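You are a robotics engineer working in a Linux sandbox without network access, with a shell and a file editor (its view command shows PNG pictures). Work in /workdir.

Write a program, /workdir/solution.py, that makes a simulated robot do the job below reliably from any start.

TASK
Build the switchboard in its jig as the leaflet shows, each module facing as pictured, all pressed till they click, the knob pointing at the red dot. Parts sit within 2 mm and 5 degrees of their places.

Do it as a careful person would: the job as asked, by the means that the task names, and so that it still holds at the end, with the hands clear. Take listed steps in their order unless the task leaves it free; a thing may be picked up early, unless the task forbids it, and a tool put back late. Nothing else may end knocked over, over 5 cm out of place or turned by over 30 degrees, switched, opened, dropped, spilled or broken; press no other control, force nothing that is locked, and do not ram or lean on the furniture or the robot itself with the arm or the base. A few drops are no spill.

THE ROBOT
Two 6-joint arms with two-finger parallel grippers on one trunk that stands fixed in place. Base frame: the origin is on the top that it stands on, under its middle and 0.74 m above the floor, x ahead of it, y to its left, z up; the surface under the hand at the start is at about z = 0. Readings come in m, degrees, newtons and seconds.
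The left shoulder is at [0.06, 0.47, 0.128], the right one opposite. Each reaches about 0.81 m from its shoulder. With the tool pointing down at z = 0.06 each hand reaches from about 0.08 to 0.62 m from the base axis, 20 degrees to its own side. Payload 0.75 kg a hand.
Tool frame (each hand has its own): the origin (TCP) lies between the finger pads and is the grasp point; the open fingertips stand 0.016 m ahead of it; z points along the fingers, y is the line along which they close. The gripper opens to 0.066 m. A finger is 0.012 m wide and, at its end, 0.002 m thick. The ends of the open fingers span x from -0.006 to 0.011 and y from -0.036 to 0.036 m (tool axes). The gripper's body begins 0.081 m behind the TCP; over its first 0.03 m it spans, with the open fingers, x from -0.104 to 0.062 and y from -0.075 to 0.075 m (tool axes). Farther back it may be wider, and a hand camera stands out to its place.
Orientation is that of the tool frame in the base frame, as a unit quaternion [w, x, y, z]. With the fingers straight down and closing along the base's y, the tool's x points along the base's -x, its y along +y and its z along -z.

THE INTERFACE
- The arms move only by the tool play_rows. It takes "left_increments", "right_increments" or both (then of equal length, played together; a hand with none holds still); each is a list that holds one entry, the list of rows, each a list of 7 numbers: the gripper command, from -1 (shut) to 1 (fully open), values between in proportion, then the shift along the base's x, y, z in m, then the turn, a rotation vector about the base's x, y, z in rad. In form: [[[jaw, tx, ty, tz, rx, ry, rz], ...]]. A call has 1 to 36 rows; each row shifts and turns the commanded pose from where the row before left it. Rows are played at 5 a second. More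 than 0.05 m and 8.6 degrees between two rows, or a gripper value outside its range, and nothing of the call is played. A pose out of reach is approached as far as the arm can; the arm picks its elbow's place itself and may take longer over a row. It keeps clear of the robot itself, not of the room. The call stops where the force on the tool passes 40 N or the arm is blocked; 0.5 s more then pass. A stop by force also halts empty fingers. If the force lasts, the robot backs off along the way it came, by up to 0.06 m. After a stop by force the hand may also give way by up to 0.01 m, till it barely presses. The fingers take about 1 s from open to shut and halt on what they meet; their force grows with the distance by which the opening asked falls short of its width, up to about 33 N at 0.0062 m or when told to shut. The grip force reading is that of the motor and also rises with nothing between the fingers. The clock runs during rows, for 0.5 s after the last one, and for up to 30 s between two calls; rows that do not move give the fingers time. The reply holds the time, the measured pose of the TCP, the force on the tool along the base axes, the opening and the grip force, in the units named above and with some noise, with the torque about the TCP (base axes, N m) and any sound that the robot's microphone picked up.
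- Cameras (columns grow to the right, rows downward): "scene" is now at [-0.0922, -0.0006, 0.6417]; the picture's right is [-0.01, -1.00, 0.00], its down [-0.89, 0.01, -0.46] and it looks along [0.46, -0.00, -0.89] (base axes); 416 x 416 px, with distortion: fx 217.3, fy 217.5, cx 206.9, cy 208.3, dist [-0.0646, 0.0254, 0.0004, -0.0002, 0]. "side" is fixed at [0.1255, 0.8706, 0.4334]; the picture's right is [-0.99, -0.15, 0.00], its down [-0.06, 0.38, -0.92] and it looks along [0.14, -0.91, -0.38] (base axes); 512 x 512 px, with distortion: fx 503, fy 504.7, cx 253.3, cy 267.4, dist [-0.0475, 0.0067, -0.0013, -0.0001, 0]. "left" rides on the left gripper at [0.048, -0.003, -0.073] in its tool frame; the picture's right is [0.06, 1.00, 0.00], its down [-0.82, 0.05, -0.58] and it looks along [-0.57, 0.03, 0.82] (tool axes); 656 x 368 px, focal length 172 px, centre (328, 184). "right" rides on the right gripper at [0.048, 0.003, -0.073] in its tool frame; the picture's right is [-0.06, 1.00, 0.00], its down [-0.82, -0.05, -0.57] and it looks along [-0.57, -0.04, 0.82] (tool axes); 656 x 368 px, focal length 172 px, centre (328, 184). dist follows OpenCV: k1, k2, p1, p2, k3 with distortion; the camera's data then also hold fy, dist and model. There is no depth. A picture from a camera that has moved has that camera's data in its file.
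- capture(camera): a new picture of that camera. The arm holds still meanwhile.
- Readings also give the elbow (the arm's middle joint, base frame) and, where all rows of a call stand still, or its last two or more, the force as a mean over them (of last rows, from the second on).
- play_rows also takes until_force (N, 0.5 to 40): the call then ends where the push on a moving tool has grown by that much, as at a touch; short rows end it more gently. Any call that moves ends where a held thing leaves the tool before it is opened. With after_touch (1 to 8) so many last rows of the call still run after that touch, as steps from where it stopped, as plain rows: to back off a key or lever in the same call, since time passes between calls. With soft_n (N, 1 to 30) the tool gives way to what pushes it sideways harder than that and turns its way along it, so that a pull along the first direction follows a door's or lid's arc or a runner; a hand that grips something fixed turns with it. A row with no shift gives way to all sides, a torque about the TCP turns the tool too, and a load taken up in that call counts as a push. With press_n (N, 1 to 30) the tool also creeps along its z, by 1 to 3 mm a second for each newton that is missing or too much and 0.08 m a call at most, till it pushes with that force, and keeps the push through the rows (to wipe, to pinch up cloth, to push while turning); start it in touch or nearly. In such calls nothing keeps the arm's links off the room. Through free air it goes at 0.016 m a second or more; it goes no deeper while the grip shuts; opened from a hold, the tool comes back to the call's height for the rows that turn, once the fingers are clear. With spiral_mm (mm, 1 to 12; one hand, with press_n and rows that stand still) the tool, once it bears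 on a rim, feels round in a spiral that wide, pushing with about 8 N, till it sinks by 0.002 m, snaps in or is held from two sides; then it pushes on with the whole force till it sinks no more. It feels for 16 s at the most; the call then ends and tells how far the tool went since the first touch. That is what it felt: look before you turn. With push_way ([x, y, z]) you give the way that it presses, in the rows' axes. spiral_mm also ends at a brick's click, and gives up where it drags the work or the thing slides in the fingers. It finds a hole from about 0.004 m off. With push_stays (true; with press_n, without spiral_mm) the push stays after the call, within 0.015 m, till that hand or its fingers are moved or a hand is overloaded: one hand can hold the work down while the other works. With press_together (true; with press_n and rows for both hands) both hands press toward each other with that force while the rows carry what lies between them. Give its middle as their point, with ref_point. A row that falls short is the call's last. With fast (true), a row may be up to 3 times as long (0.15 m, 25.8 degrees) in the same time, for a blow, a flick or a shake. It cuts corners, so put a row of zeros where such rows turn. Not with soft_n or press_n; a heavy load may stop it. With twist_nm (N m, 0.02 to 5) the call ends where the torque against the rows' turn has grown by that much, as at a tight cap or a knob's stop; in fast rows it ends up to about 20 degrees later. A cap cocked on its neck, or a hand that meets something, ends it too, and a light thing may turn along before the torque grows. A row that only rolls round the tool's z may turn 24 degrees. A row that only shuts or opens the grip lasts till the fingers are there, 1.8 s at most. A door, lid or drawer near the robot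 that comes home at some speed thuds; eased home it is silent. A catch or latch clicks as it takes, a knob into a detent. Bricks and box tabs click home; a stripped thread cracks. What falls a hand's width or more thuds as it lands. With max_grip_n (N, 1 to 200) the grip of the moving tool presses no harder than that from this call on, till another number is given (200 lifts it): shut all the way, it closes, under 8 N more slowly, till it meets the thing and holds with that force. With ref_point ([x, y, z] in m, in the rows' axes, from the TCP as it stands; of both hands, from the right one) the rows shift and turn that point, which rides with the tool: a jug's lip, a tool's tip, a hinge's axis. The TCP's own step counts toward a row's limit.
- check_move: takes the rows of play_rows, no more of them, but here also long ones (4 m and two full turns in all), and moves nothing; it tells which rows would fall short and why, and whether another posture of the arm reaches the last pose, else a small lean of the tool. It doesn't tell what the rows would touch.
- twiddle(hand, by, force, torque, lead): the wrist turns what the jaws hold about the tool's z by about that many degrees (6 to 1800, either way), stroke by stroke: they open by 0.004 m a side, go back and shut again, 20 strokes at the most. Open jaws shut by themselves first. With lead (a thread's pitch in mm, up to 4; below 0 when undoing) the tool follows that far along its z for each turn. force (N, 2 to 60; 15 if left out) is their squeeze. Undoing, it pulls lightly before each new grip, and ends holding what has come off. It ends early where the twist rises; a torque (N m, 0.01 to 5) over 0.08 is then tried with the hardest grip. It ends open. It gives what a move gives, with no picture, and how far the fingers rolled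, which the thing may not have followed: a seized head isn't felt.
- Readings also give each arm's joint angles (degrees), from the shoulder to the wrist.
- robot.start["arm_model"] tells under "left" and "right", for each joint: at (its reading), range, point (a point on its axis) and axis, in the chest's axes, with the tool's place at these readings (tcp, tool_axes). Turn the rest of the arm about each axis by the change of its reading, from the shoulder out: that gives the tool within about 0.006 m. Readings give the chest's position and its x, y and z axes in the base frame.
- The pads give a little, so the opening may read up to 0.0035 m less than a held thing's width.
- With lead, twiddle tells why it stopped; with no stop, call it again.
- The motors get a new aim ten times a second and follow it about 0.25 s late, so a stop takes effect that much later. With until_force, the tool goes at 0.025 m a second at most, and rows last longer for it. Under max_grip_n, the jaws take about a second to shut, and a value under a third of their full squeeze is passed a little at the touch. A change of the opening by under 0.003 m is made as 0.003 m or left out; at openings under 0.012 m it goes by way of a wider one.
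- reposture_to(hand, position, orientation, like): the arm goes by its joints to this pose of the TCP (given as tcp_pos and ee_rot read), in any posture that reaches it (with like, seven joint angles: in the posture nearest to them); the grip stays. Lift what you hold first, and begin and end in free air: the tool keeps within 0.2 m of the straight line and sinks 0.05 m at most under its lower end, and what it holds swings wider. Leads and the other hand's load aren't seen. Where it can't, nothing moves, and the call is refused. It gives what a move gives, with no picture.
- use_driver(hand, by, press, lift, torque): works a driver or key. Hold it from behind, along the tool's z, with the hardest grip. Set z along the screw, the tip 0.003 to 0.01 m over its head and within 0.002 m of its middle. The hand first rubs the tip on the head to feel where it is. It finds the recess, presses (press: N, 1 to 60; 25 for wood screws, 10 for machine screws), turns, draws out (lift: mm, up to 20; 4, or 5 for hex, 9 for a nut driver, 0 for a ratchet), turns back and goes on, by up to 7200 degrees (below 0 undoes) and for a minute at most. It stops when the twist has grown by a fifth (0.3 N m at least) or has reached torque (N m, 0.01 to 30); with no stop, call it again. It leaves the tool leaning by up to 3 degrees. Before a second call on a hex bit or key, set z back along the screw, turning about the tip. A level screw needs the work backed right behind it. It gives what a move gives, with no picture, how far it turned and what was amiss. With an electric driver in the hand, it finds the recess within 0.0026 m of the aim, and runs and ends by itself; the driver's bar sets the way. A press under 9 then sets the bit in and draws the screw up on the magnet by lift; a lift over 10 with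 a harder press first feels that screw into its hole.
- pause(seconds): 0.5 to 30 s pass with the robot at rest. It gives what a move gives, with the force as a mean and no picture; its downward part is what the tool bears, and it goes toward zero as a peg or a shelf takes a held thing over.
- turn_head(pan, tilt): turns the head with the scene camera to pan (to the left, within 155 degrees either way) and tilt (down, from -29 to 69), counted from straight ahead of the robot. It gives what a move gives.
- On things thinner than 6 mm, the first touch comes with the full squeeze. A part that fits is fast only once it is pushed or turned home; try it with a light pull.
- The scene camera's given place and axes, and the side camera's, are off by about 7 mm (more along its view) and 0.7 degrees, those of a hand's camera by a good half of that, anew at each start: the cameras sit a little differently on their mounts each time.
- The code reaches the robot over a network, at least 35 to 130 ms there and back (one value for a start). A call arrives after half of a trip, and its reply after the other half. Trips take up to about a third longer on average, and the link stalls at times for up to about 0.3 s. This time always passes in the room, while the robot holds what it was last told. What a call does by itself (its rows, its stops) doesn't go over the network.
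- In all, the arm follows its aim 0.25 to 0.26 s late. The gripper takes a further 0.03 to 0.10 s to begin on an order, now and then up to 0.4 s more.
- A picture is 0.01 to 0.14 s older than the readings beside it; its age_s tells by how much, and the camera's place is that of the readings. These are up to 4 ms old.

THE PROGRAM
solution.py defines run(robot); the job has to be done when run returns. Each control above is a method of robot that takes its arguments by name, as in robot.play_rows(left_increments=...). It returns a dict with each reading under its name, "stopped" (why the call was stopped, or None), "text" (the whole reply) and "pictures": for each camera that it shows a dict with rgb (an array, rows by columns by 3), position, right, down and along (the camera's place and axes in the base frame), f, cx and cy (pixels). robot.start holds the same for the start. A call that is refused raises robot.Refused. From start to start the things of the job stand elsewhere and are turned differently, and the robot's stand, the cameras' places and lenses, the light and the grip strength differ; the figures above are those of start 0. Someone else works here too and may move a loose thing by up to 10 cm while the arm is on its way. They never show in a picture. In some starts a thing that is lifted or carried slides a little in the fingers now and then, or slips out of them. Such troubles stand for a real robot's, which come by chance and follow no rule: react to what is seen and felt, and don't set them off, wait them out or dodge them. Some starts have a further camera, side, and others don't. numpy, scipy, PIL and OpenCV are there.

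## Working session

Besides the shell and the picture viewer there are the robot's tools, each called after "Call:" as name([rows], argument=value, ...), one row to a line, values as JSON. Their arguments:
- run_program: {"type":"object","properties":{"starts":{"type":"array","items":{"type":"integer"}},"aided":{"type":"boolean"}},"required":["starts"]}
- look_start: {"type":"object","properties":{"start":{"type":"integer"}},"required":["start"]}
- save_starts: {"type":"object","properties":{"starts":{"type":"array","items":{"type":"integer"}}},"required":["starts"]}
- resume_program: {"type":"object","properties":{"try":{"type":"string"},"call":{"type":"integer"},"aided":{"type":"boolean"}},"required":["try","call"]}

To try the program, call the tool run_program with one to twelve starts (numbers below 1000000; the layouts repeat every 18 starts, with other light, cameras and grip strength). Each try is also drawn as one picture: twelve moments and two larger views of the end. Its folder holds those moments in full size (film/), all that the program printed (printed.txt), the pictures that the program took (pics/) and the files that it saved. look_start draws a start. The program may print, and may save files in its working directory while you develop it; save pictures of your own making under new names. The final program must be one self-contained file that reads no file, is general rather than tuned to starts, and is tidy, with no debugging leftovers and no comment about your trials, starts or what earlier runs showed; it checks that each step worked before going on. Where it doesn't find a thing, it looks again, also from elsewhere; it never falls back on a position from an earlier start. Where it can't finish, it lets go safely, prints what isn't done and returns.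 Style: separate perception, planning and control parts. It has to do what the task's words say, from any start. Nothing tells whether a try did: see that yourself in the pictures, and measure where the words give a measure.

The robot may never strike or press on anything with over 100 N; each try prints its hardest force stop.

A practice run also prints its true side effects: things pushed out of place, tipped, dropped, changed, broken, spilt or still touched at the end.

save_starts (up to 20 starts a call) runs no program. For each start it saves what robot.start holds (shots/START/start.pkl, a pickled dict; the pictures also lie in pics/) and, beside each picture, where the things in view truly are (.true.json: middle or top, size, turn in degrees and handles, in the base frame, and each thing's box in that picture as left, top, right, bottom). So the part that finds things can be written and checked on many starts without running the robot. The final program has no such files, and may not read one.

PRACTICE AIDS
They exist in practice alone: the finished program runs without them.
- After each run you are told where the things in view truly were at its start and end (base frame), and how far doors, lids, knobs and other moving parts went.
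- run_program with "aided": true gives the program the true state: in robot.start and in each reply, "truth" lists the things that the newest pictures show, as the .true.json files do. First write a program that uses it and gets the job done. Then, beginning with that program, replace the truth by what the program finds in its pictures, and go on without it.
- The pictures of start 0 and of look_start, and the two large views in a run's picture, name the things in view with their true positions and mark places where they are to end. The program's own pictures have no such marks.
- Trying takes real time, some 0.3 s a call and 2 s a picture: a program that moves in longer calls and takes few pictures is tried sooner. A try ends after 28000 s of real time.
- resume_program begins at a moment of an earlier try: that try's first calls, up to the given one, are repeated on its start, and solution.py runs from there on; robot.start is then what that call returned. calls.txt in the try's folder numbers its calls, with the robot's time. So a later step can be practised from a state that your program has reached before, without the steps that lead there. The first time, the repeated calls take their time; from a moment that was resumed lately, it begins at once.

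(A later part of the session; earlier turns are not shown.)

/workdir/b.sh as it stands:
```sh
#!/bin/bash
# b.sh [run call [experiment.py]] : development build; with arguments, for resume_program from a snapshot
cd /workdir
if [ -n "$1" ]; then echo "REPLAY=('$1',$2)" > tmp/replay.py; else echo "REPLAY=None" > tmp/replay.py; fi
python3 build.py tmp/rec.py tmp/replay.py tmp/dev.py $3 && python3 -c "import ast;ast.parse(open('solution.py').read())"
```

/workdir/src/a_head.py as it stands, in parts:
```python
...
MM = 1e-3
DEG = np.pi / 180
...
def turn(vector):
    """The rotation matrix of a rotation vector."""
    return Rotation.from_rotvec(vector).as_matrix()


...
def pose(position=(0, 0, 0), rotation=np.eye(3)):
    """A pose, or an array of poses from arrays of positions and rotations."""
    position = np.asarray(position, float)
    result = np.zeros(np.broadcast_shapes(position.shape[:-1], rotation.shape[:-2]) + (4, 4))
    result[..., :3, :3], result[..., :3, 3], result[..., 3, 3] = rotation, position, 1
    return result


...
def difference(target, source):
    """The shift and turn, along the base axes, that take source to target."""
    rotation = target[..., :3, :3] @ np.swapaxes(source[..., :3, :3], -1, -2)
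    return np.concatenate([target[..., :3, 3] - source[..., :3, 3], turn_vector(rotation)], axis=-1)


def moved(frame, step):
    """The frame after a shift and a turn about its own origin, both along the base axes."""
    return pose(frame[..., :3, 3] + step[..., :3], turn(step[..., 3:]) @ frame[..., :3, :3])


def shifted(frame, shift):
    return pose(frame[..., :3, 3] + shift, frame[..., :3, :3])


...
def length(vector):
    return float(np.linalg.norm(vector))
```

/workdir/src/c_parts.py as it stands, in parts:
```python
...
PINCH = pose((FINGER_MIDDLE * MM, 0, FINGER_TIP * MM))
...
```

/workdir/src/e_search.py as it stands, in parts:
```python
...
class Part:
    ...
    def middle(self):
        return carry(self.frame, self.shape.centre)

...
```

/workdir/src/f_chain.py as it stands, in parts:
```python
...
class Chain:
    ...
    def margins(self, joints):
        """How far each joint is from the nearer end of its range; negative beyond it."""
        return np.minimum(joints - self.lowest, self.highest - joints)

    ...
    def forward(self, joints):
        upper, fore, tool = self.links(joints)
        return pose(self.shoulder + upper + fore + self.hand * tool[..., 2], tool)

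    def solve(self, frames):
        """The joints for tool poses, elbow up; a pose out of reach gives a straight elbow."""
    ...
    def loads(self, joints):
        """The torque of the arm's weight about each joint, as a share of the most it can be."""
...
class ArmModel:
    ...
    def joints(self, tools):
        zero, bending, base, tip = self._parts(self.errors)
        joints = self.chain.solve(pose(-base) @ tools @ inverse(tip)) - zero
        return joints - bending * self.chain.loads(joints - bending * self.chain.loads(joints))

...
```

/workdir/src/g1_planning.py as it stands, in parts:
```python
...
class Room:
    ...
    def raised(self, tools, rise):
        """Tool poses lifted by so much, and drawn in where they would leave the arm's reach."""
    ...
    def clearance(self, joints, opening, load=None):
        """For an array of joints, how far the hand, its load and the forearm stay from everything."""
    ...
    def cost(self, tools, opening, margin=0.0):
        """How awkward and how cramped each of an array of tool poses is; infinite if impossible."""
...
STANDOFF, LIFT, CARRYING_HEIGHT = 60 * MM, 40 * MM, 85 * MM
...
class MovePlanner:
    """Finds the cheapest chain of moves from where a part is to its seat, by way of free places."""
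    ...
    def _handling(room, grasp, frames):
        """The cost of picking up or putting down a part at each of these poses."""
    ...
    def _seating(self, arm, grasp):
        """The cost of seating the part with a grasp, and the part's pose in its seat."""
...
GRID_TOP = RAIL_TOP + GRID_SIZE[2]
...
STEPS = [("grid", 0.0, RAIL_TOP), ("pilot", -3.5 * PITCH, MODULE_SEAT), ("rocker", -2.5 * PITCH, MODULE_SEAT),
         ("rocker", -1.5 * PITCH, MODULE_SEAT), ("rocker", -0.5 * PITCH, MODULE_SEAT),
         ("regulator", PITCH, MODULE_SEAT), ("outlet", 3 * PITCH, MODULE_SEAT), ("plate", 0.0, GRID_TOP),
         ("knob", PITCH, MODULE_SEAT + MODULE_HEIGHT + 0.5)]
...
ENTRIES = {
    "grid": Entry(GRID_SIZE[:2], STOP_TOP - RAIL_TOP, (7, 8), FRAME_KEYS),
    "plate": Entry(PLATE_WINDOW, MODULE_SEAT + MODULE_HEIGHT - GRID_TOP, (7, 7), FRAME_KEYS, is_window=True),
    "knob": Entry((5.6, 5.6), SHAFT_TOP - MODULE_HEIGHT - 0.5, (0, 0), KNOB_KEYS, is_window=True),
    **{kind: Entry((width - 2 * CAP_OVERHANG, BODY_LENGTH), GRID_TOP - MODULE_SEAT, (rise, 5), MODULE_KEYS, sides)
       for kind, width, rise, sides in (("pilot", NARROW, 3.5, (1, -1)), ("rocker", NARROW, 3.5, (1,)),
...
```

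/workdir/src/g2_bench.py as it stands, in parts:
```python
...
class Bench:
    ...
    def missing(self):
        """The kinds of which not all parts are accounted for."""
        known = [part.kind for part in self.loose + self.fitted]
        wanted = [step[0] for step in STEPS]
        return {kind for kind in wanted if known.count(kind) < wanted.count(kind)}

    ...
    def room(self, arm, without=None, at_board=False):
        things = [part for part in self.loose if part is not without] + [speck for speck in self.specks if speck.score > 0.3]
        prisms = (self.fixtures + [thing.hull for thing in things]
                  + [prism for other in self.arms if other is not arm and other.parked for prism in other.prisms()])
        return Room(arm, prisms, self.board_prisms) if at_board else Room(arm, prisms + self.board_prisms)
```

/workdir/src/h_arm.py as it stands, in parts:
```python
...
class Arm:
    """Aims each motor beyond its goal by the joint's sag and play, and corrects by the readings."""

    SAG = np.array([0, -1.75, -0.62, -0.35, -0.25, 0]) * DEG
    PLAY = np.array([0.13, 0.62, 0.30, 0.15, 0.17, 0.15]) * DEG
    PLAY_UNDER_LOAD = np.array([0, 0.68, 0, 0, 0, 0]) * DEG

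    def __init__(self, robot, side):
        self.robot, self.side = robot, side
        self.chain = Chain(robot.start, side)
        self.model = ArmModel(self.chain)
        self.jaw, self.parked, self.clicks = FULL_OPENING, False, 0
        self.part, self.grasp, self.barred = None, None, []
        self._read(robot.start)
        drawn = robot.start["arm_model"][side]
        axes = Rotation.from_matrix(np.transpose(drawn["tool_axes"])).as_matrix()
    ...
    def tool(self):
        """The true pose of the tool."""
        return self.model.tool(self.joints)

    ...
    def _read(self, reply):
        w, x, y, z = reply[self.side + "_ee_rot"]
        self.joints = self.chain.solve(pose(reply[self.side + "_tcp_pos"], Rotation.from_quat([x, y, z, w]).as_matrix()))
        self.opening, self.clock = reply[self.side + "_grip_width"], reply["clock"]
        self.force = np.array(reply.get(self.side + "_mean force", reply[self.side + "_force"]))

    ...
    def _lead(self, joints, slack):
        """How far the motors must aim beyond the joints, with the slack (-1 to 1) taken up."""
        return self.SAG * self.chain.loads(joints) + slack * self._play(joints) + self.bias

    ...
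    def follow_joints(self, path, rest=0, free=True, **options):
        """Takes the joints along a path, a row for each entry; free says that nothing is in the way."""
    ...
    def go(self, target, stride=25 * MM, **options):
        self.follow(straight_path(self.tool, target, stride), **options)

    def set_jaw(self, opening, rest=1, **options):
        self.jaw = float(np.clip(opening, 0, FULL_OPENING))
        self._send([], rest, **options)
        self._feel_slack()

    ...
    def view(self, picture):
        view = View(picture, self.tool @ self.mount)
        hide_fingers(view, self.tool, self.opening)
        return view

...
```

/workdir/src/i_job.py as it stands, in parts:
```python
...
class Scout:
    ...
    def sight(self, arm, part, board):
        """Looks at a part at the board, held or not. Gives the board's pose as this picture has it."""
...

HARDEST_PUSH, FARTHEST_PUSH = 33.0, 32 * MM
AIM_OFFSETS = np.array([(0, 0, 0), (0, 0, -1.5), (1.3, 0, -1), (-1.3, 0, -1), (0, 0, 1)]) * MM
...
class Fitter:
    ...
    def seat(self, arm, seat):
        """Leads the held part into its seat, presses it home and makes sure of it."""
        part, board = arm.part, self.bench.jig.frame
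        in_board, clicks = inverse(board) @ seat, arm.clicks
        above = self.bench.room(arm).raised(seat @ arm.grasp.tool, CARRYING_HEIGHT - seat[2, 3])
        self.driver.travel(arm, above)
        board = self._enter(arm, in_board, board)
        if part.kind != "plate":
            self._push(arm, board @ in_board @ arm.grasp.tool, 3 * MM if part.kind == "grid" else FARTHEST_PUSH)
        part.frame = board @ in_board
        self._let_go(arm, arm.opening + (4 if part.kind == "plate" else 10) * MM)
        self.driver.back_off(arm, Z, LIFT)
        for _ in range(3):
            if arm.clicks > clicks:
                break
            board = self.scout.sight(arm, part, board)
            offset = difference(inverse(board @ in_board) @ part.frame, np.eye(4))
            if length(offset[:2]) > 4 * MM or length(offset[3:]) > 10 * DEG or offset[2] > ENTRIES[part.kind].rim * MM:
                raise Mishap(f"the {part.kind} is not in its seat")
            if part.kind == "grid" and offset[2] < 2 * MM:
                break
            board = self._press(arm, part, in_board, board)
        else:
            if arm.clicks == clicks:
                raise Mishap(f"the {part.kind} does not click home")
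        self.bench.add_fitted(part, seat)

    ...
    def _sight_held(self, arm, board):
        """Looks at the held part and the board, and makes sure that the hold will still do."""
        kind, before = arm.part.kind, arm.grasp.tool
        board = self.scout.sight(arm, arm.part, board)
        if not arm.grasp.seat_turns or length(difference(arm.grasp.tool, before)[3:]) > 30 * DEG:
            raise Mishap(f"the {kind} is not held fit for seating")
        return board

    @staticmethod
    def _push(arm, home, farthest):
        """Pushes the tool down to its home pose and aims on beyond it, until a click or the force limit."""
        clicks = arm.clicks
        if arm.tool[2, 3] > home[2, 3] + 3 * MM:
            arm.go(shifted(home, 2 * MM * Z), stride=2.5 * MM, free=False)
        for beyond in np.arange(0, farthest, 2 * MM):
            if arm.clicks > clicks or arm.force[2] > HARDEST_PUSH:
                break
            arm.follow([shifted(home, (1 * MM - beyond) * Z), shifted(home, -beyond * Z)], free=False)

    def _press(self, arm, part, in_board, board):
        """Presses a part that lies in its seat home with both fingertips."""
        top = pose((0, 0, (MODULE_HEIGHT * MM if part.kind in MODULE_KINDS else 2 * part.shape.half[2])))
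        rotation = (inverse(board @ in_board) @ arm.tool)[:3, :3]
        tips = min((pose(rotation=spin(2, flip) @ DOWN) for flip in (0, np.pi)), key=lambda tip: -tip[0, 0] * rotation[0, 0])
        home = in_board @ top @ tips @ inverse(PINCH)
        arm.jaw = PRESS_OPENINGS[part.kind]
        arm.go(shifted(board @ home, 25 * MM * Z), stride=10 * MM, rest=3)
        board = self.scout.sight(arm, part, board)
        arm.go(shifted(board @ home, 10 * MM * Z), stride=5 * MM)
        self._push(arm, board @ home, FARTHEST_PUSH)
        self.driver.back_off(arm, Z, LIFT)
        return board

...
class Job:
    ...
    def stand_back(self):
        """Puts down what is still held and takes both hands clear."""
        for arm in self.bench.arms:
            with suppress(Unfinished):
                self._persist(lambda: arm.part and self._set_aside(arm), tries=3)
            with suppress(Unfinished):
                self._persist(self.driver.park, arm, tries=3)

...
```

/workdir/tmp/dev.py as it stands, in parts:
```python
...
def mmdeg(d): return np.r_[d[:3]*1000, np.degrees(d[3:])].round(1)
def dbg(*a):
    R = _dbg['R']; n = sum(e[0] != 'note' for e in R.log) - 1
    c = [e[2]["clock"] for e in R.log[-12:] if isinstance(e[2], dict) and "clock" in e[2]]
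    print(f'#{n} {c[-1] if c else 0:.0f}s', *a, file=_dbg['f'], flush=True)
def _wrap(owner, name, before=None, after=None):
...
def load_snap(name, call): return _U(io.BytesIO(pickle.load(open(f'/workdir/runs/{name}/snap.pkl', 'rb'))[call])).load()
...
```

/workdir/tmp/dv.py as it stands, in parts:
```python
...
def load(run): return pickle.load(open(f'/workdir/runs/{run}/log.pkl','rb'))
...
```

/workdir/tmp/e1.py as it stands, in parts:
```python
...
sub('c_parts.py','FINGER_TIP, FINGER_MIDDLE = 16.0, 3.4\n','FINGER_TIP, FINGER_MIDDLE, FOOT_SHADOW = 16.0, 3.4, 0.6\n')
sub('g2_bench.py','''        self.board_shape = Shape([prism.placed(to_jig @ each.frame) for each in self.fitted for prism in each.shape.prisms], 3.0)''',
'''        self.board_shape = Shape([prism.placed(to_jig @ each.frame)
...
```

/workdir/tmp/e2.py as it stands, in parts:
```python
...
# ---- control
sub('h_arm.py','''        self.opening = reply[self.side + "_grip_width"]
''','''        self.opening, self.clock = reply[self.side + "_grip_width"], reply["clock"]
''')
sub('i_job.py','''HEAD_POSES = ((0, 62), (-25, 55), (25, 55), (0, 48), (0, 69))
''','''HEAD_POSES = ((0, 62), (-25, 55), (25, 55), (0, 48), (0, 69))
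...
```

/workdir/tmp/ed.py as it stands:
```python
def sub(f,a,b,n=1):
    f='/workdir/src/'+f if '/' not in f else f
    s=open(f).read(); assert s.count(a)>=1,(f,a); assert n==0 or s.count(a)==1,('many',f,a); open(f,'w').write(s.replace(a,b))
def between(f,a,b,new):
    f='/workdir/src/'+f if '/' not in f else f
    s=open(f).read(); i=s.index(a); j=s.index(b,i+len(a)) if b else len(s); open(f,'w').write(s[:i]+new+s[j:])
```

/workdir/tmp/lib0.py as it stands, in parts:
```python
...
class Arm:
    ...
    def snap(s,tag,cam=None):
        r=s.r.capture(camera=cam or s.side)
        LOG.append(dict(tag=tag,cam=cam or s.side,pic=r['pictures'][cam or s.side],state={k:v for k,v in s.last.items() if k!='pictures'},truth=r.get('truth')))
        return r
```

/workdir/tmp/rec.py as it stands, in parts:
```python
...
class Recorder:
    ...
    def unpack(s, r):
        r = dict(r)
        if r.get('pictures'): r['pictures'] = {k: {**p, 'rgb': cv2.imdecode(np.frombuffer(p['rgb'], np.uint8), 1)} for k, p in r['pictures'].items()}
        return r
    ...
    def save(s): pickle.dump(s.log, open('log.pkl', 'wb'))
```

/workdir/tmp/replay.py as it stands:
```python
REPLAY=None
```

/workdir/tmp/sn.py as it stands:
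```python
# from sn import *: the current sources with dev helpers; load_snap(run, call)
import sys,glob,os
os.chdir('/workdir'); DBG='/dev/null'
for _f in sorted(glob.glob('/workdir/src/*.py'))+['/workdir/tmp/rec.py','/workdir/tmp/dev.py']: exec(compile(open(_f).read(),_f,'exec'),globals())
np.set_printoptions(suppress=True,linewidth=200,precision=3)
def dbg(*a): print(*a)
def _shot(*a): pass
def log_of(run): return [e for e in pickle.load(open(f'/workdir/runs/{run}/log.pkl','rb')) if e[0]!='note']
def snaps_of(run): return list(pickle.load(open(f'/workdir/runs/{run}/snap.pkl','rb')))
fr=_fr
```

```bash
cd /workdir; cat tmp/ov.py; python3 tmp/ov.py 022_start3 363,365,368,387,390,431,434,456,462 3
```

```text
# ov.py run first last [cols] : overlays of the fits noted for pictures in a range of calls
import sys; sys.path.insert(0,'/workdir/tmp')
from dv import *
run=sys.argv[1]; sel=sys.argv[2]; cols=int(sys.argv[3]) if len(sys.argv)>3 else 3; half=int(sys.argv[4]) if len(sys.argv)>4 else 110
want=set()
for w in sel.split(','):
    a,_,b=w.partition('-'); want|=set(range(int(a),int(b or a)+1))
n=-1; shots={}
for e in load(run):
    if e[0]!='note':
        n+=1
        if e[0]=='capture' and n in want: shots[n]=[e,None,[],'']
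    elif e[2][0]=='fit' and n in shots: shots[n][1]=e[2][1]; shots[n][2]+=e[2][3]; shots[n][3]+=e[2][2]+' '
ims=[]
for n,(e,fr,things,tag) in shots.items():
    pic=list(unpack(e[2])['pictures'].values())[0]; v=View(pic,fr); sc=1500/cols/(2*half*1.3)
    im=np.ascontiguousarray(draw(v,[(SHAPES[k],f) for k,f in things],sc))
    c=v.project(carry(things[0][1],SHAPES[things[0][0]].centre)) if things else np.array(v.hidden.shape[::-1])/2
    H,W=v.hidden.shape; hw=min(int(half*1.3),W//2); hh=min(half,H//2); c=np.clip(c,(hw,hh),(W-hw,H-hh))
    im=im[int((c[1]-hh)*sc):int((c[1]+hh)*sc),int((c[0]-hw)*sc):int((c[0]+hw)*sc)].copy()
    cv2.putText(im,f'{n} {tag} {[k for k,_ in things]}',(4,16),0,.55,(0,255,255),1); ims.append(im)
sheet(ims,cols)
```

View /workdir/tmp/a.png

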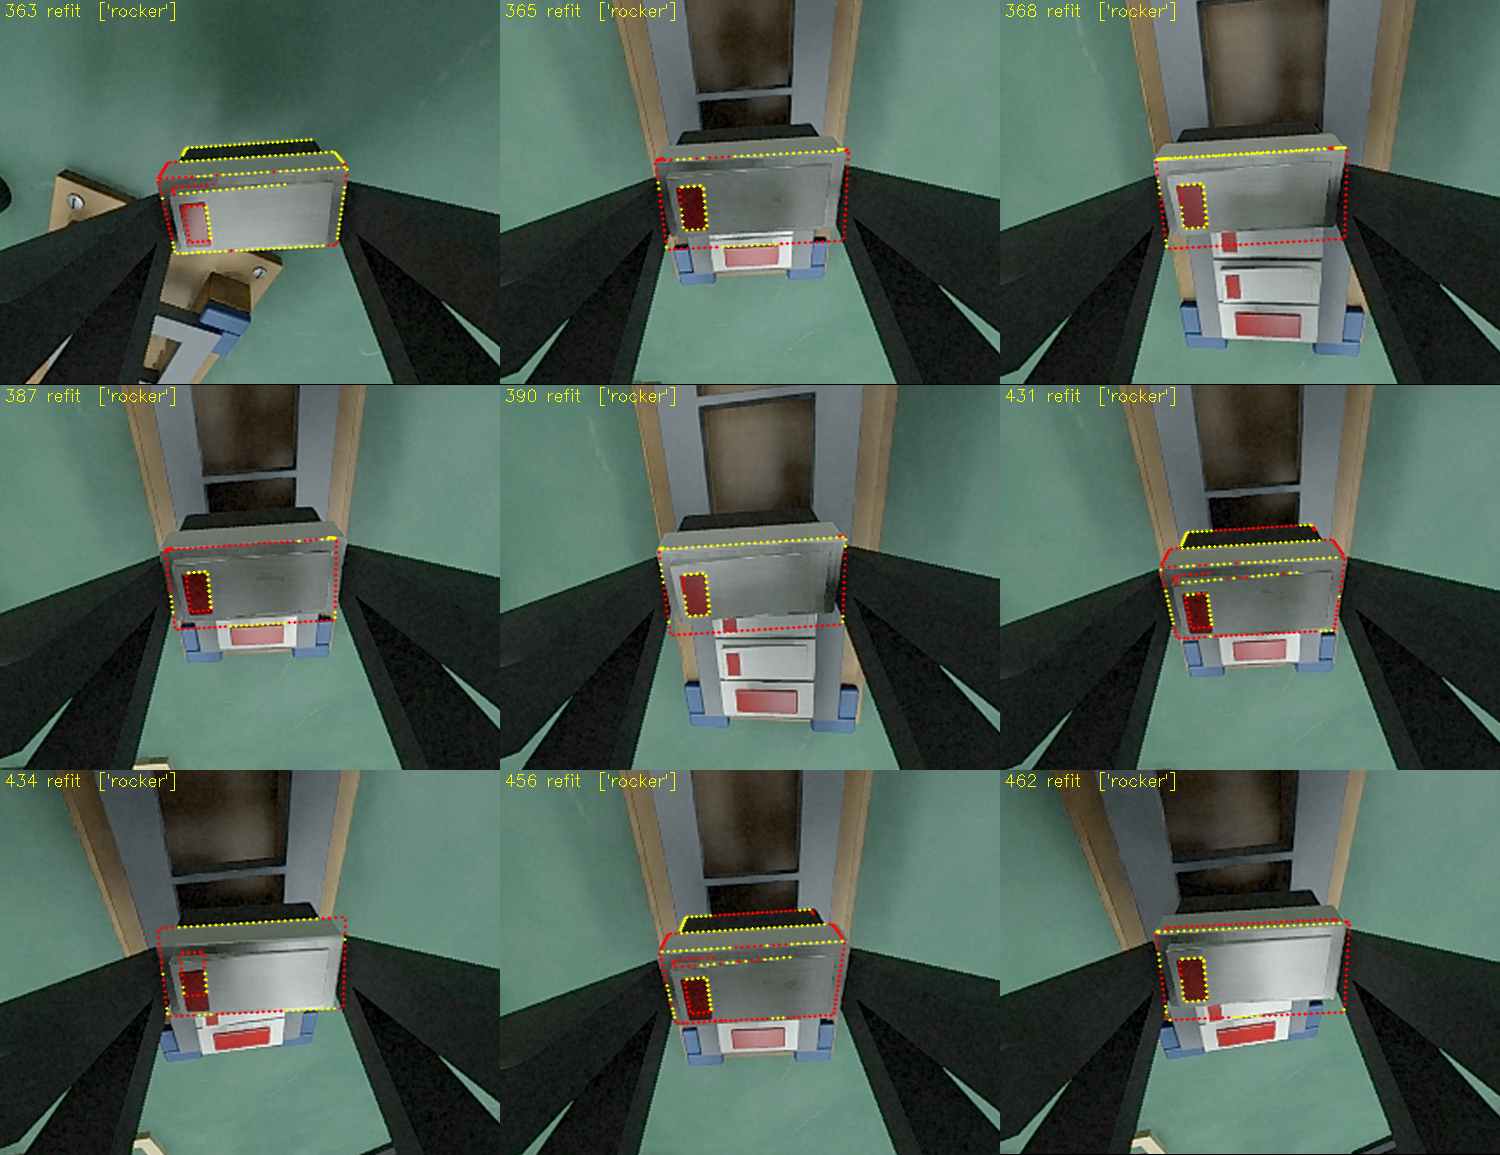

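```bash
cd /workdir; rm -rf tmp/src022; cp -r src tmp/src022; cat > tmp/hd.py <<'EOF'
# hd.py SRC RUN : dumps every refit_held input of a run
import sys,glob,os,pickle
os.chdir('/workdir/tmp')
g={'REPLAY':(sys.argv[2],10**6),'DBG':'/dev/null'}
for n in sorted(glob.glob(sys.argv[1]+'/*.py'))+['/workdir/tmp/rec.py','/workdir/tmp/dev.py']: exec(compile(open(n).read(),n,'exec'),g)
out=[]
def after(r,view,part,tool,others=()):
    out.append(dict(call=sum(e[0]!='note' for e in g['_dbg']['R'].log)-1,frame=view.frame,hidden=view.hidden>0,kind=part.kind,before=part.frame.copy(),tool=tool,others=others,after=None if r is None else r.frame))
g['_wrap'](g,'refit_held',after=after)
class Fake:
    class Refused(Exception): pass
g['run'](Fake())
pickle.dump(out,open(f'/workdir/runs/{sys.argv[2]}/held.pkl','wb'))
EOF
(for s in 9 1 4 3; do python3 tmp/hd.py /workdir/tmp/src022 022_start$s; done > /dev/null 2>&1 &) 
cat > tmp/t1.py <<'EOF'
from sn import *
for run,call in (('022_start1',214),('022_start4',417)):
    job=load_snap(run,call); B=job.bench; kind,x,z=STEPS[len(B.fitted)]; seat=B.jig.frame@pose((x*MM,0,z*MM))
    part=min((p for p in B.loose if p.kind==kind),key=lambda p:length(p.middle-B.jig.middle))
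    P=MovePlanner(B,part,seat)
    pick=np.array([P._handling(r,g,part.frame[None])[0] for r,g in P.choices]); seating=np.array([P._seating(r.arm,g)[0] for r,g in P.choices])
    print(run,kind,fr(part.frame),'picks',np.isfinite(pick).sum(),'seatings',np.isfinite(seating).sum(),'places',len(B.places))
    for (r,g),c in zip(P.choices,seating):
        if not g.seat_turns: continue
        room=B.room(r.arm,part,at_board=True); tool=seat@g.tool
        ab=room.raised(tool,CARRYING_HEIGHT-seat[2,3])
        ways=ENTRIES[kind].ways
        o=[]
        for c_,w in ways.items():
            T=seat@np.array([w[0],w[len(w)//3+1],np.eye(4)])@g.tool; q=r.arm.model.joints(T)
            o.append((c_,np.degrees(r.arm.chain.margins(q).min(0)).round(0),(room.clearance(q,g.opening)*1000).round(1)))
        print(' ',r.arm.side,round(c,2),'above',room.cost(ab[None],g.opening).round(2),*o)
EOF
cd tmp; python3 t1.py
```

```text
022_start1 rocker (0.209,-0.328,0.011) right side y-53 picks 0 seatings 9 places 906
  left 0.93 above [0.06] ((1, 1), array([ 12.,  23.,  15., 108.,  18., 139.]), array([40. , 40. , 35.6])) ((1, -1), array([  8.,  29.,  26.,  98.,  28., 140.]), array([40. , 40. , 35.6]))
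  left 1.02 above [0.21] ((1, 1), array([ 13.,  24.,  16., 109.,  18.,  15.]), array([40. , 40. , 34.2])) ((1, -1), array([ 8., 29., 27., 98., 28.,  9.]), array([40. , 40. , 34.2]))
  left inf above [0.55] ((1, 1), array([  9.,  -1., -23., 102., -12., 138.]), array([40. , 40. , 39.3])) ((1, -1), array([  6.,  13.,  -2.,  92.,   4., 142.]), array([40. , 40. , 39.3]))
  left 19.77 above [0.68] ((1, 1), array([ 10.,   2., -23., 102., -12.,  12.]), array([40. , 40. , 37.7])) ((1, -1), array([ 6., 15.,  1., 93.,  4., 10.]), array([40. , 40. , 37.7]))
  left 0.72 above [0.02] ((1, 1), array([ 15.,  35.,  36., 102.,  33., 131.]), array([40. , 40. , 32.4])) ((1, -1), array([ 10.,  39.,  44., 102.,  33., 131.]), array([40. , 40. , 32.4]))
  left 0.83 above [0.09] ((1, 1), array([ 16.,  35.,  37., 101.,  34.,  19.]), array([40. , 40. , 30.8])) ((1, -1), array([ 11.,  40.,  45., 101.,  34.,  13.]), array([40. , 40. , 30.8]))
  right 1.93 above [0.6] ((1, 1), array([  8.,  22.,  21., 100.,  41.,  11.]), array([40. , 40. , 35.6])) ((1, -1), array([  7.,  22.,  21., 105.,  40.,   9.]), array([40. , 40. , 35.6]))
  right 2.36 above [0.32] ((1, 1), array([  8.,  21.,  18., 100.,  40., 137.]), array([40. , 40. , 34.2])) ((1, -1), array([  7.,  21.,  18., 105.,  40., 143.]), array([40. , 40. , 34.2]))
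  right 0.85 above [0.22] ((1, 1), array([10., 33., 42., 88., 29., 17.]), array([40. , 40. , 39.3])) ((1, -1), array([  9.,  33.,  42., 104.,  17.,  16.]), array([40. , 40. , 39.3]))
  right 0.79 above [0.07] ((1, 1), array([ 10.,  32.,  40.,  88.,  30., 126.]), array([40. , 40. , 37.7])) ((1, -1), array([  9.,  32.,  40., 104.,  18., 136.]), array([40. , 40. , 37.7]))
  right inf above [0.86] ((1, 1), array([  5.,  -1., -22., 102.,   7.,  11.]), array([40. , 40. , 30.4])) ((1, -1), array([  4.,  -1., -22., 100.,   7.,   6.]), array([40. , 40. , 30.4]))
  right inf above [0.52] ((1, 1), array([  5.,  -1., -22., 102.,   7., 141.]), array([40. , 40. , 27.2])) ((1, -1), array([  5.,  -1., -22., 100.,   7., 143.]), array([40. , 40. , 27.2]))
022_start4 outlet (0.365,-0.267,-0.001) upright y112 picks 0 seatings 8 places 808
  left inf above [inf] ((1, 1), array([ 13.,  -1., -23., 108.,   2., 139.]), array([40. , 30. , 32.4])) ((1, -1), array([ 10.,  -1., -23.,  98.,   8., 140.]), array([40. , 40. , 32.4]))
  left inf above [1.37] ((1, 1), array([ 13.,   0., -23., 108.,   2.,  15.]), array([40. , 32.7, 33.3])) ((1, -1), array([ 10.,   1., -23.,  98.,   8.,  14.]), array([40. , 40. , 33.3]))
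  left inf above [inf] ((1, 1), array([ 11.,  -3., -23., 101.,  -9., 138.]), array([40. , 16.9, 11.3])) ((1, -1), array([  8.,  -3., -23.,  91.,  -3., 139.]), array([40. , 31.9, 11.3]))
  left inf above [inf] ((1, 1), array([ 11.,  -2., -23., 101.,  -9.,  15.]), array([40. , 20. , 14.1])) ((1, -1), array([  8.,  -2., -23.,  91.,  -3.,  15.]), array([40. , 35.2, 14.1]))
  left 10.37 above [0.33] ((1, 1), array([ 16.,   4., -23., 101.,  14., 135.]), array([40. , 40. , 29.5])) ((1, -1), array([ 12.,  19.,   6., 104.,  35., 135.]), array([40. , 40. , 29.5]))
  left 6.29 above [0.31] ((1, 1), array([ 16.,   9., -13., 101.,  19.,  16.]), array([40. , 40. , 27.2])) ((1, -1), array([ 13.,  21.,  11., 103.,  37.,  15.]), array([40. , 40. , 27.2]))
  right 0.28 above [0.13] ((1, 1), array([ 17.,  32.,  37., 103.,  41.,  20.]), array([40., 40., 36.])) ((1, -1), array([ 16.,  32.,  39., 105.,  40.,  18.]), array([40., 40., 36.]))
  right 0.26 above [0.07] ((1, 1), array([ 17.,  31.,  34., 103.,  39., 128.]), array([40. , 40. , 33.3])) ((1, -1), array([ 16.,  31.,  37., 104.,  42., 135.]), array([40. , 40. , 33.3]))
  right 0.67 above [0.05] ((1, 1), array([21., 40., 52., 89., 33., 29.]), array([40., 40., 40.])) ((1, -1), array([ 20.,  40.,  55., 101.,  22.,  29.]), array([40., 40., 40.]))
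  right 0.66 above [0.02] ((1, 1), array([ 20.,  39.,  49.,  90.,  35., 117.]), array([40., 40., 40.])) ((1, -1), array([ 20.,  39.,  52., 102.,  23., 125.]), array([40., 40., 40.]))
  right 2.52 above [0.58] ((1, 1), array([ 14.,  21.,  17., 100.,  21.,  16.]), array([40. , 40. , 29.5])) ((1, -1), array([13., 21., 21., 97., 27., 13.]), array([40. , 40. , 29.5]))
  right 3.43 above [0.6] ((1, 1), array([ 14.,  19.,  13., 100.,  19., 133.]), array([40. , 40. , 27.2])) ((1, -1), array([ 12.,  19.,  17.,  97.,  24., 138.]), array([40. , 40. , 27.2]))
```

```bash
cd /workdir/tmp; cat > t1.py <<'EOF'
from sn import *
for run,call in (('022_start1',214),('022_start4',417),('022_start9',404),('022_start3',319)):
    job=load_snap(run,call); B=job.bench
    print([(k.kinds[0],k.middle[:2],round(k.score,2)) for k in B.specks if k.score>.1]); print([(p.kind,p.middle[:2]) for p in B.loose])
EOF
python3 t1.py; grep "specks\|examine" ../runs/022_start4/dbg.txt | head -12 | cut -c1-420
```

```text
[('knob', array([0.251, 0.18 ]), 0.12), ('knob', array([ 0.159, -0.083]), 0.15), ('knob', array([ 0.379, -0.124]), 0.1), ('knob', array([ 0.228, -0.305]), 0.38), ('knob', array([ 0.303, -0.26 ]), 0.12), ('knob', array([ 0.243, -0.407]), 0.11), ('knob', array([ 0.327, -0.365]), 0.1), ('knob', array([ 0.381, -0.047]), 0.11)]
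[('plate', array([0.453, 0.162])), ('knob', array([ 0.428, -0.179])), ('outlet', array([ 0.344, -0.257])), ('regulator', array([ 0.287, -0.4  ])), ('rocker', array([ 0.199, -0.314]))]
[('rocker', array([ 0.482, -0.582]), 0.15), ('rocker', array([ 0.566, -0.579]), 0.14), ('rocker', array([ 0.65 , -0.576]), 0.12), ('knob', array([ 0.375, -0.233]), 0.49), ('knob', array([ 0.502, -0.118]), 0.1), ('knob', array([ 0.21 , -0.413]), 0.11)]
[('plate', array([0.408, 0.339])), ('knob', array([ 0.449, -0.15 ])), ('outlet', array([ 0.365, -0.267]))]
[('knob', array([-0.076,  0.081]), 0.25), ('knob', array([-0.076,  0.372]), 0.55), ('knob', array([-0.067, -0.081]), 0.35), ('knob', array([-0.064, -0.366]), 0.29), ('knob', array([ 0.191, -0.672]), 0.19), ('knob', array([ 0.206, -0.615]), 0.21), ('knob', array([ 0.327, -0.263]), 0.11), ('knob', array([ 0.489, -0.275]), 0.11)]
[('plate', array([0.368, 0.397])), ('knob', array([ 0.403, -0.177]))]
[]
[('plate', array([0.544, 0.253])), ('knob', array([ 0.425, -0.194])), ('outlet', array([ 0.435, -0.313])), ('regulator', array([ 0.387, -0.533])), ('rocker', array([ 0.212, -0.419]))]
#4 7s specks [('ro', 0.14, -0.2, 0.43), ('ro', 0.21, 0.02, 0.95), ('ro', 0.3, -0.16, 0.54), ('ro', 0.35, -0.45, 0.6), ('ro', 0.37, -0.27, 0.97), ('ro', 0.43, -0.03, 0.48), ('ro', 0.48, -0.58, 0.15), ('ro', 0.57, -0.58, 0.14), ('ro', 0.65, -0.58, 0.12), ('kn', 0.32, -0.42, 0.26), ('kn', 0.44, -0.14, 0.57)]
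#35 63s examine rocker [ 0.431 -0.033] 0.48
#37 66s examine knob [ 0.45  -0.143] 0.72
#39 68s examine rocker [ 0.374 -0.27 ] 0.97
#41 71s examine rocker [ 0.35 -0.45] 0.6
#43 75s examine rocker [ 0.296 -0.159] 0.54
#45 77s examine rocker [ 0.14  -0.198] 0.43
#47 80s examine rocker [0.212 0.018] 0.95
#420 604s examine rocker [ 0.365 -0.267] 2.0
#423 609s examine rocker [ 0.366 -0.268] 2.0
#426 615s examine rocker [ 0.366 -0.268] 2.0
#429 620s examine rocker [ 0.366 -0.268] 2.0
```

```bash
cd /workdir/tmp; cat > k3.py <<'EOF'
from sn import *
def jac(chain,q):
    T=chain.forward(q); return np.array([difference(chain.forward(q+1e-5*e),T)/1e-5 for e in np.eye(6)]).T
rows=[]
for run in ('022_start9','022_start4','022_start3','022_start1'):
    L=log_of(run); st=L[0][2]
    class F: start=Recorder.unpack(None,st)
    arms={s:Arm(F,s) for s in('left','right')}; aim={s:arms[s].chain.forward(arms[s].aim) for s in arms}
    for n,e in enumerate(L):
        if e[0]!='play_rows' or isinstance(e[2],str): continue
        s='left' if 'left_increments' in e[1] else 'right'; a=arms[s]
        for r in e[1][s+'_increments'][0]: aim[s]=moved(aim[s],np.array(r[1:]))
        a._read(e[2])
        if e[2]['stopped']: aim[s]=a.chain.forward(a.joints+a._lead(a.joints,0))
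        w=np.r_[e[2][s+'_force'],e[2][s+'_wrist_torque']]; tau=jac(a.chain,a.joints).T@w
        d=a.chain.solve(aim[s])-a.joints
        rows.append(np.r_[d,tau,a.chain.loads(a.joints),w[:3],s=='left',int(run[9:]),n])
R=np.array(rows); np.save('k3.npy',R)
for st in (9,4,3,1):
  for side in (0,1):
    m=(R[:,-2]==st)&(R[:,-3]==side); out=[]
    for j in range(6):
        A=np.c_[R[m,6+j],R[m,12+j],np.ones(m.sum())]; c,*_=np.linalg.lstsq(A,np.degrees(R[m,j]),rcond=None); res=np.degrees(R[m,j])-A@c
        out.append(f'{c[0]:6.3f} {c[1]:5.2f} {c[2]:5.2f} ({res.std():.2f})')
    print(st,side,' | '.join(out))
print(R[:,6:12].std(0))
EOF
python3 k3.py
```

```text
9 0 -0.084  0.00  0.05 (0.22) | -0.214  0.03 -0.92 (0.69) | -0.192 -2.25  1.06 (0.39) | -0.487 -0.22  0.06 (0.39) | -0.015  0.13  0.22 (0.46) | -4.804  0.00  0.21 (0.42)
9 1 -0.245  0.00  0.07 (0.20) | -0.222  1.52 -1.59 (0.70) | -0.106 -10.16  6.75 (0.63) | -0.556 -0.35 -0.24 (0.23) | -0.327  0.12  0.49 (0.53) | -2.737  0.00  0.02 (0.31)
4 0 -0.201  0.00  0.01 (0.20) | -0.229 -0.11 -0.67 (0.73) | -0.111 -3.24  1.60 (0.49) | -0.352 -0.61 -0.27 (0.27) | -0.151 -0.30  0.12 (0.51) | -2.403  0.00  0.03 (0.30)
4 1 -0.142  0.00 -0.03 (0.21) | -0.194 -0.26 -0.86 (0.70) | -0.197 -1.78  1.14 (0.42) | -0.314 -0.14 -0.30 (0.33) | -0.293 -0.00  0.08 (0.55) | -3.792  0.00  0.10 (0.32)
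3 0 -0.321  0.00 -0.11 (0.24) | -0.219 -0.15 -0.84 (0.76) | -0.184 -2.01  0.67 (0.41) | -0.030 -0.30 -0.06 (0.35) | -0.064 -0.42  0.27 (0.45) | -2.052  0.00 -0.07 (0.40)
3 1 -0.140  0.00 -0.02 (0.21) | -0.205  0.18 -1.20 (0.75) | -0.202 -0.72  0.13 (0.44) |  0.268 -0.55 -0.00 (0.28) | -0.130 -0.89  0.39 (0.50) | -0.108  0.00 -0.01 (0.29)
1 0  0.003  0.00  0.29 (0.41) | -0.404  0.29 -1.42 (0.78) | -0.293 -3.99  2.81 (0.37) | -0.021 -1.00  0.02 (0.51) |  0.029 -0.09  0.20 (0.34) | -7.599  0.00 -0.05 (0.65)
1 1 -0.279  0.00  0.01 (0.21) | -0.258  0.04 -0.70 (0.77) | -0.205 -1.59  0.23 (0.37) | -0.126 -0.17 -0.03 (0.26) | -0.097  0.06  0.34 (0.41) | -1.328  0.00 -0.04 (0.37)
[0.513 3.796 2.047 0.237 0.904 0.063]
```

```bash
cd /workdir/tmp; cat > k4.py <<'EOF'
import numpy as np
np.set_printoptions(suppress=True,linewidth=220,precision=2)
R=np.load('k3.npy'); seq=[]; cur=[]
for r in R:
    if r[20]>9 and (not cur or (r[-1]==cur[-1][-1]+1)): cur.append(r)
    else:
        if len(cur)>5: seq.append(np.array(cur))
        cur=[r] if r[20]>9 else []
for s in seq:
    d=np.degrees(s[-2:,:6].mean(0)-s[:2,:6].mean(0)); t=s[-2:,6:12].mean(0)-s[:2,6:12].mean(0)
    print(int(s[0,-2]),int(s[0,-3]),int(s[0,-1]),len(s),'dq',d,'tau',t,'ratio',(d/t)[1:5],'F',s[-1,18:21])
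s=seq[2]; print(np.c_[np.degrees(s[:,:6]),s[:,6:12],s[:,18:21]])
s=seq[0]; print(np.c_[np.degrees(s[:,:6]),s[:,6:12],s[:,18:21]])
EOF
python3 k4.py
```

```text
Traceback (most recent call last):
  File "/workdir/tmp/k4.py", line 3, in <module>
    R=np.load('k3.npy'); seq=[]; cur=[]
FileNotFoundError: [Errno 2] No such file or directory: 'k3.npy'
```

```bash
cd /workdir; mv k3.npy tmp/; cd tmp; python3 k4.py
```

```text
9 1 177 9 dq [-0.02  0.34 -0.04 -0.16 -0.19 -0.32] tau [ 0.12 -3.21 -0.95 -0.1   0.66  0.03] ratio [-0.11  0.04  1.63 -0.28] F [0.7 2.3 9.2]
9 1 192 6 dq [ 0.04  0.49  0.24  0.24 -0.42 -0.11] tau [ 0.24 -0.74  1.22 -0.1   1.39  0.05] ratio [-0.66  0.19 -2.35 -0.3 ] F [-2.4  4.1 13.5]
9 1 256 11 dq [-0.03  0.64  0.1  -0.06 -0.64 -0.13] tau [ 0.61 -4.68 -0.83 -0.11  1.44 -0.  ] ratio [-0.14 -0.12  0.52 -0.45] F [ 0.2  2.5 10.7]
9 1 274 6 dq [-0.07  0.61  0.51  0.18 -0.82 -0.08] tau [ 0.56 -2.35 -0.33  0.08  1.    0.01] ratio [-0.26 -1.54  2.29 -0.82] F [-0.6  3.7 16.8]
9 0 340 8 dq [ 0.04  0.27  0.16 -0.22 -0.4  -0.  ] tau [ 0.33 -1.43  0.02 -0.05  0.55 -0.01] ratio [-0.19  6.52  4.63 -0.71] F [-2.6 -1.1 10.4]
9 0 370 6 dq [ 0.06  0.04 -0.06 -0.19 -0.16  0.29] tau [-0.19 -1.14 -1.22  0.11 -0.33  0.02] ratio [-0.04  0.05 -1.73  0.49] F [ 2.5  3.  10.3]
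9 1 432 13 dq [-0.07  2.25  0.14 -0.   -0.68 -0.54] tau [ 0.76 -7.91 -2.25 -0.    2.22  0.2 ] ratio [-0.28 -0.06  0.35 -0.31] F [-2.2  5.6 35.3]
9 1 452 13 dq [ 0.04  2.16  0.49 -0.08 -1.35 -0.37] tau [ 0.47 -8.26 -2.25 -0.11  2.44  0.25] ratio [-0.26 -0.22  0.68 -0.55] F [-2.2  8.4 35.6]
9 1 474 12 dq [-0.35  2.02  0.3   0.18 -1.1  -0.93] tau [ 0.65 -9.45 -3.65 -0.12  1.87  0.35] ratio [-0.21 -0.08 -1.55 -0.59] F [-2.7  7.8 34.7]
4 1 245 11 dq [-0.17  0.55  0.16 -0.06 -0.61  0.12] tau [ 0.33 -3.09  0.68  0.13  1.69  0.01] ratio [-0.18  0.23 -0.48 -0.36] F [-4.3  7.2 11. ]
4 1 264 6 dq [ 0.01  0.77  0.51 -0.34 -0.9   0.03] tau [ 0.64 -3.14 -0.59  0.31  1.17  0.06] ratio [-0.24 -0.86 -1.08 -0.77] F [-1.2  6.1 18.9]
4 0 332 14 dq [ 0.3   2.34  0.31 -0.02 -1.48  0.07] tau [-1.09 -9.21 -1.29  0.04  2.94 -0.08] ratio [-0.25 -0.24 -0.56 -0.5 ] F [ -7.5 -17.3  32.7]
4 0 356 12 dq [ 0.3   1.57  0.39 -0.14 -0.3  -0.13] tau [-1.01 -4.1  -0.52 -0.1   1.84 -0.03] ratio [-0.38 -0.76  1.32 -0.16] F [ 1.   0.  24.7]
4 0 391 12 dq [-0.15  1.99  0.26  0.12 -0.97 -0.22] tau [-0.36 -7.7  -1.67  0.1   2.49  0.01] ratio [-0.26 -0.16  1.2  -0.39] F [-5.7 -8.5 33. ]
3 0 269 13 dq [ 0.01  0.93  0.15 -0.13 -0.6   0.41] tau [-0.36 -3.42 -0.21  0.07  1.55  0.03] ratio [-0.27 -0.73 -1.99 -0.39] F [ 1.1 -1.3 11.3]
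3 0 288 14 dq [ 0.13  2.43  0.44  0.14 -1.1  -0.59] tau [ -0.32 -10.12  -3.    -0.27   2.28   0.18] ratio [-0.24 -0.15 -0.53 -0.48] F [-3.9 -8.2 35.8]
3 0 309 10 dq [ 0.14  1.24  0.5  -0.06 -0.48  0.14] tau [-0.01 -5.67 -2.8   0.17  0.46 -0.03] ratio [-0.22 -0.18 -0.37 -1.04] F [ 0.3 -1.8 26.8]
[[ -0.03   0.64  -0.89  -0.16   0.24   0.1    0.49  -4.91  -2.88  -0.09  -0.07   0.03   0.6    1.1   10.4 ]
 [ -0.07   0.81  -0.85  -0.05   0.25   0.04   0.12  -5.77  -3.13  -0.24   0.14   0.04  -0.5    1.5   12.4 ]
 [ -0.02   0.96  -0.68  -0.25  -0.05   0.24   0.29  -7.39  -3.42  -0.22   0.6    0.07  -1.6    3.9   16.2 ]
 [ -0.03   1.1   -0.51  -0.27  -0.38   0.23   0.73  -9.03  -4.26  -0.2    0.67   0.04  -1.2    4.9   19.8 ]
 [ -0.07   1.48  -0.78  -0.16  -0.13   0.1    0.53  -9.56  -4.88  -0.39   0.49   0.    -0.9    3.7   20.9 ]
 [ -0.08   1.64  -0.62  -0.2   -0.44   0.17   1.07 -10.32  -4.33  -0.19   1.23   0.04  -2.     7.5   23.2 ]
 [ -0.11   1.84  -0.59  -0.09  -0.57   0.05   0.58 -12.19  -4.88  -0.44   1.6    0.04  -4.     8.8   27.4 ]
 [ -0.12   2.01  -0.45  -0.12  -0.87   0.01   0.62 -13.5   -4.74  -0.43   2.28   0.08  -5.7   11.7   30.8 ]
 [ -0.11   2.24  -0.44  -0.16  -1.     0.07   0.62 -13.56  -4.57  -0.48   2.44   0.08  -6.1   12.4   31.1 ]
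 [ -0.15   2.48  -0.45  -0.04  -1.13  -0.17   1.17 -15.24  -5.26  -0.42   2.62   0.05  -5.9   14.1   34.9 ]
 [ -0.     0.25  -1.09  -0.29   0.34   0.06   0.67  -4.8   -2.4   -0.14   0.33   0.01   0.2    2.5   10.7 ]]
[[ -0.11   0.47  -0.38  -0.49  -0.14   0.51   0.68  -4.78  -2.13  -0.06   0.55   0.05  -0.4    3.5   11.2 ]
 [ -0.12   0.63  -0.21  -0.61  -0.46   0.58   1.22  -6.77  -2.47   0.07   1.11   0.07  -1.3    6.9   16.1 ]
 [ -0.12   0.79  -0.08  -0.73  -0.75   0.55   0.75  -8.18  -2.91  -0.18   1.46   0.04  -2.9    7.5   19.6 ]
 [ -0.08   1.     0.02  -0.92  -0.94   0.57   1.2  -10.16  -3.79  -0.12   1.66   0.08  -2.8    9.2   24.2 ]
 [ -0.14   1.15   0.17  -0.79  -1.27   0.33   1.05 -10.47  -3.41  -0.13   2.11   0.12  -4.1   10.7   25.3 ]
 [ -0.12   1.51  -0.03  -0.83  -1.07   0.35   1.47 -12.38  -4.38  -0.11   2.16   0.11  -3.9   12.    29.6 ]
 [ -0.08   1.66   0.12  -1.03  -1.36   0.56   1.56 -12.57  -4.31  -0.03   2.31   0.16  -4.    12.7   30.2 ]
 [ -0.13   1.93   0.06  -0.89  -1.37   0.3    1.32 -13.82  -4.25  -0.18   2.92   0.13  -6.1   14.8   33.6 ]
 [ -0.13  -0.15  -0.73  -0.53   0.4    0.14   0.83  -4.14  -2.25   0.     0.07   0.04   0.7    2.3    9.2 ]]
```

```bash
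cd /workdir; cat tmp/ed.py; cat > tmp/e3.py <<'EOF'
from ed import *
sub('h_arm.py','''    PLAY_UNDER_LOAD = np.array([0, 0.68, 0, 0, 0, 0]) * DEG
''','''    PLAY_UNDER_LOAD = np.array([0, 0.68, 0, 0, 0, 0]) * DEG
    GIVE_PER_TORQUE = np.array([0.25, 0.25, 0.2, 0.5, 0.45, 2.5]) * DEG
''')
sub('h_arm.py','''    def set_jaw(''','''    def bear(self, target, forces):
        """Aims beyond a pose, joint by joint, so that the fingertips bear down with these forces in turn."""
        joints = self.model.joints(target)
        heights = (self.chain.forward(joints + np.vstack([np.zeros(6), 1e-5 * np.eye(6)])) @ PINCH)[:, 2, 3]
        levers = (heights[0] - heights[1:]) / 1e-5
        self.follow_joints(joints + np.outer(forces, levers * self.GIVE_PER_TORQUE), free=False)

    def set_jaw(''')
between('i_job.py','''    @staticmethod
    def _push(''','''    def _press(''','''    @staticmethod
    def _push(arm, home, hardest):
        """Takes the tool down to its home pose and bears down ever harder, until a click or a force limit."""
        clicks = arm.clicks
        if arm.tool[2, 3] > home[2, 3] + 3 * MM:
            arm.go(shifted(home, 1 * MM * Z), stride=2.5 * MM, free=False)
        for force in np.arange(3, hardest + 1, 3):
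            if arm.clicks > clicks or arm.force[2] > HARDEST_READING:
                break
            arm.bear(home, [force - 1.5, force])

''')
sub('i_job.py','HARDEST_PUSH, FARTHEST_PUSH = 33.0, 32 * MM','HARDEST_PUSH, HARDEST_READING = 36.0, 34.0')
sub('i_job.py','3 * MM if part.kind == "grid" else FARTHEST_PUSH','3 if part.kind == "grid" else HARDEST_PUSH')
sub('i_job.py','board @ home, FARTHEST_PUSH','board @ home, HARDEST_PUSH')
sub('g2_bench.py','''        things = [part for part in self.loose if part is not without] + [speck for speck in self.specks if speck.score > 0.3]
''','''        missing = self.missing()
        things = ([part for part in self.loose if part is not without]
                  + [speck for speck in self.specks if speck.score > 0.3 and missing & set(speck.kinds)])
''')
EOF
cd tmp; python3 e3.py; cd ..; cat > tmp/x1.py <<'EOF'
_wrap(Arm,'bear',after=lambda r,arm,t,f: dbg('     bear',f[-1],mmdeg(difference(arm.tool,t)),arm.force,arm.clicks))
def experiment(job):
    B=job.bench; arm=B.arms[0]; part=[p for p in B.loose if p.kind=='plate'][0]; board=B.jig.frame
    in_board=pose((0,0,GRID_TOP*MM)); c=arm.clicks
    for x in (0,-70,70):
        dbg('PRESS AT',x)
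        board=job.fitter._press(arm,part,in_board@pose((x*MM,0,0)),board)
        board=job.scout.sight(arm,part,board)
    look=B.jig.frame
    job.stand_back()
EOF
./b.sh 022_start9 487 tmp/x1.py; python3 - <<'EOF'
import pickle; print(list(pickle.load(open('/workdir/runs/022_start9/snap.pkl','rb'))))
EOF
sed -n 485,490p runs/022_start9/calls.txt | cut -c1-150; ls runs/022*/held.pkl
```

```text
def sub(f,a,b,n=1):
    f='/workdir/src/'+f if '/' not in f else f
    s=open(f).read(); assert s.count(a)>=1,(f,a); assert n==0 or s.count(a)==1,('many',f,a); open(f,'w').write(s.replace(a,b))
def between(f,a,b,new):
    f='/workdir/src/'+f if '/' not in f else f
    s=open(f).read(); i=s.index(a); j=s.index(b,i+len(a)) if b else len(s); open(f,'w').write(s[:i]+new+s[j:])
[47, 56, 71, 80, 91, 100, 110, 118, 136, 145, 155, 164, 198, 207, 217, 225, 235, 244, 280, 289, 299, 307, 320, 328, 349, 357, 377, 385, 404, 413, 487, 495, 503, 511, 519, 527, 535]
485 722.7 s play_rows
486 724.3 s play_rows
487 725.3 s play_rows
488 727.5 s play_rows
489 727.6 s capture
490 729.4 s play_rows
runs/022_start9/held.pkl
```

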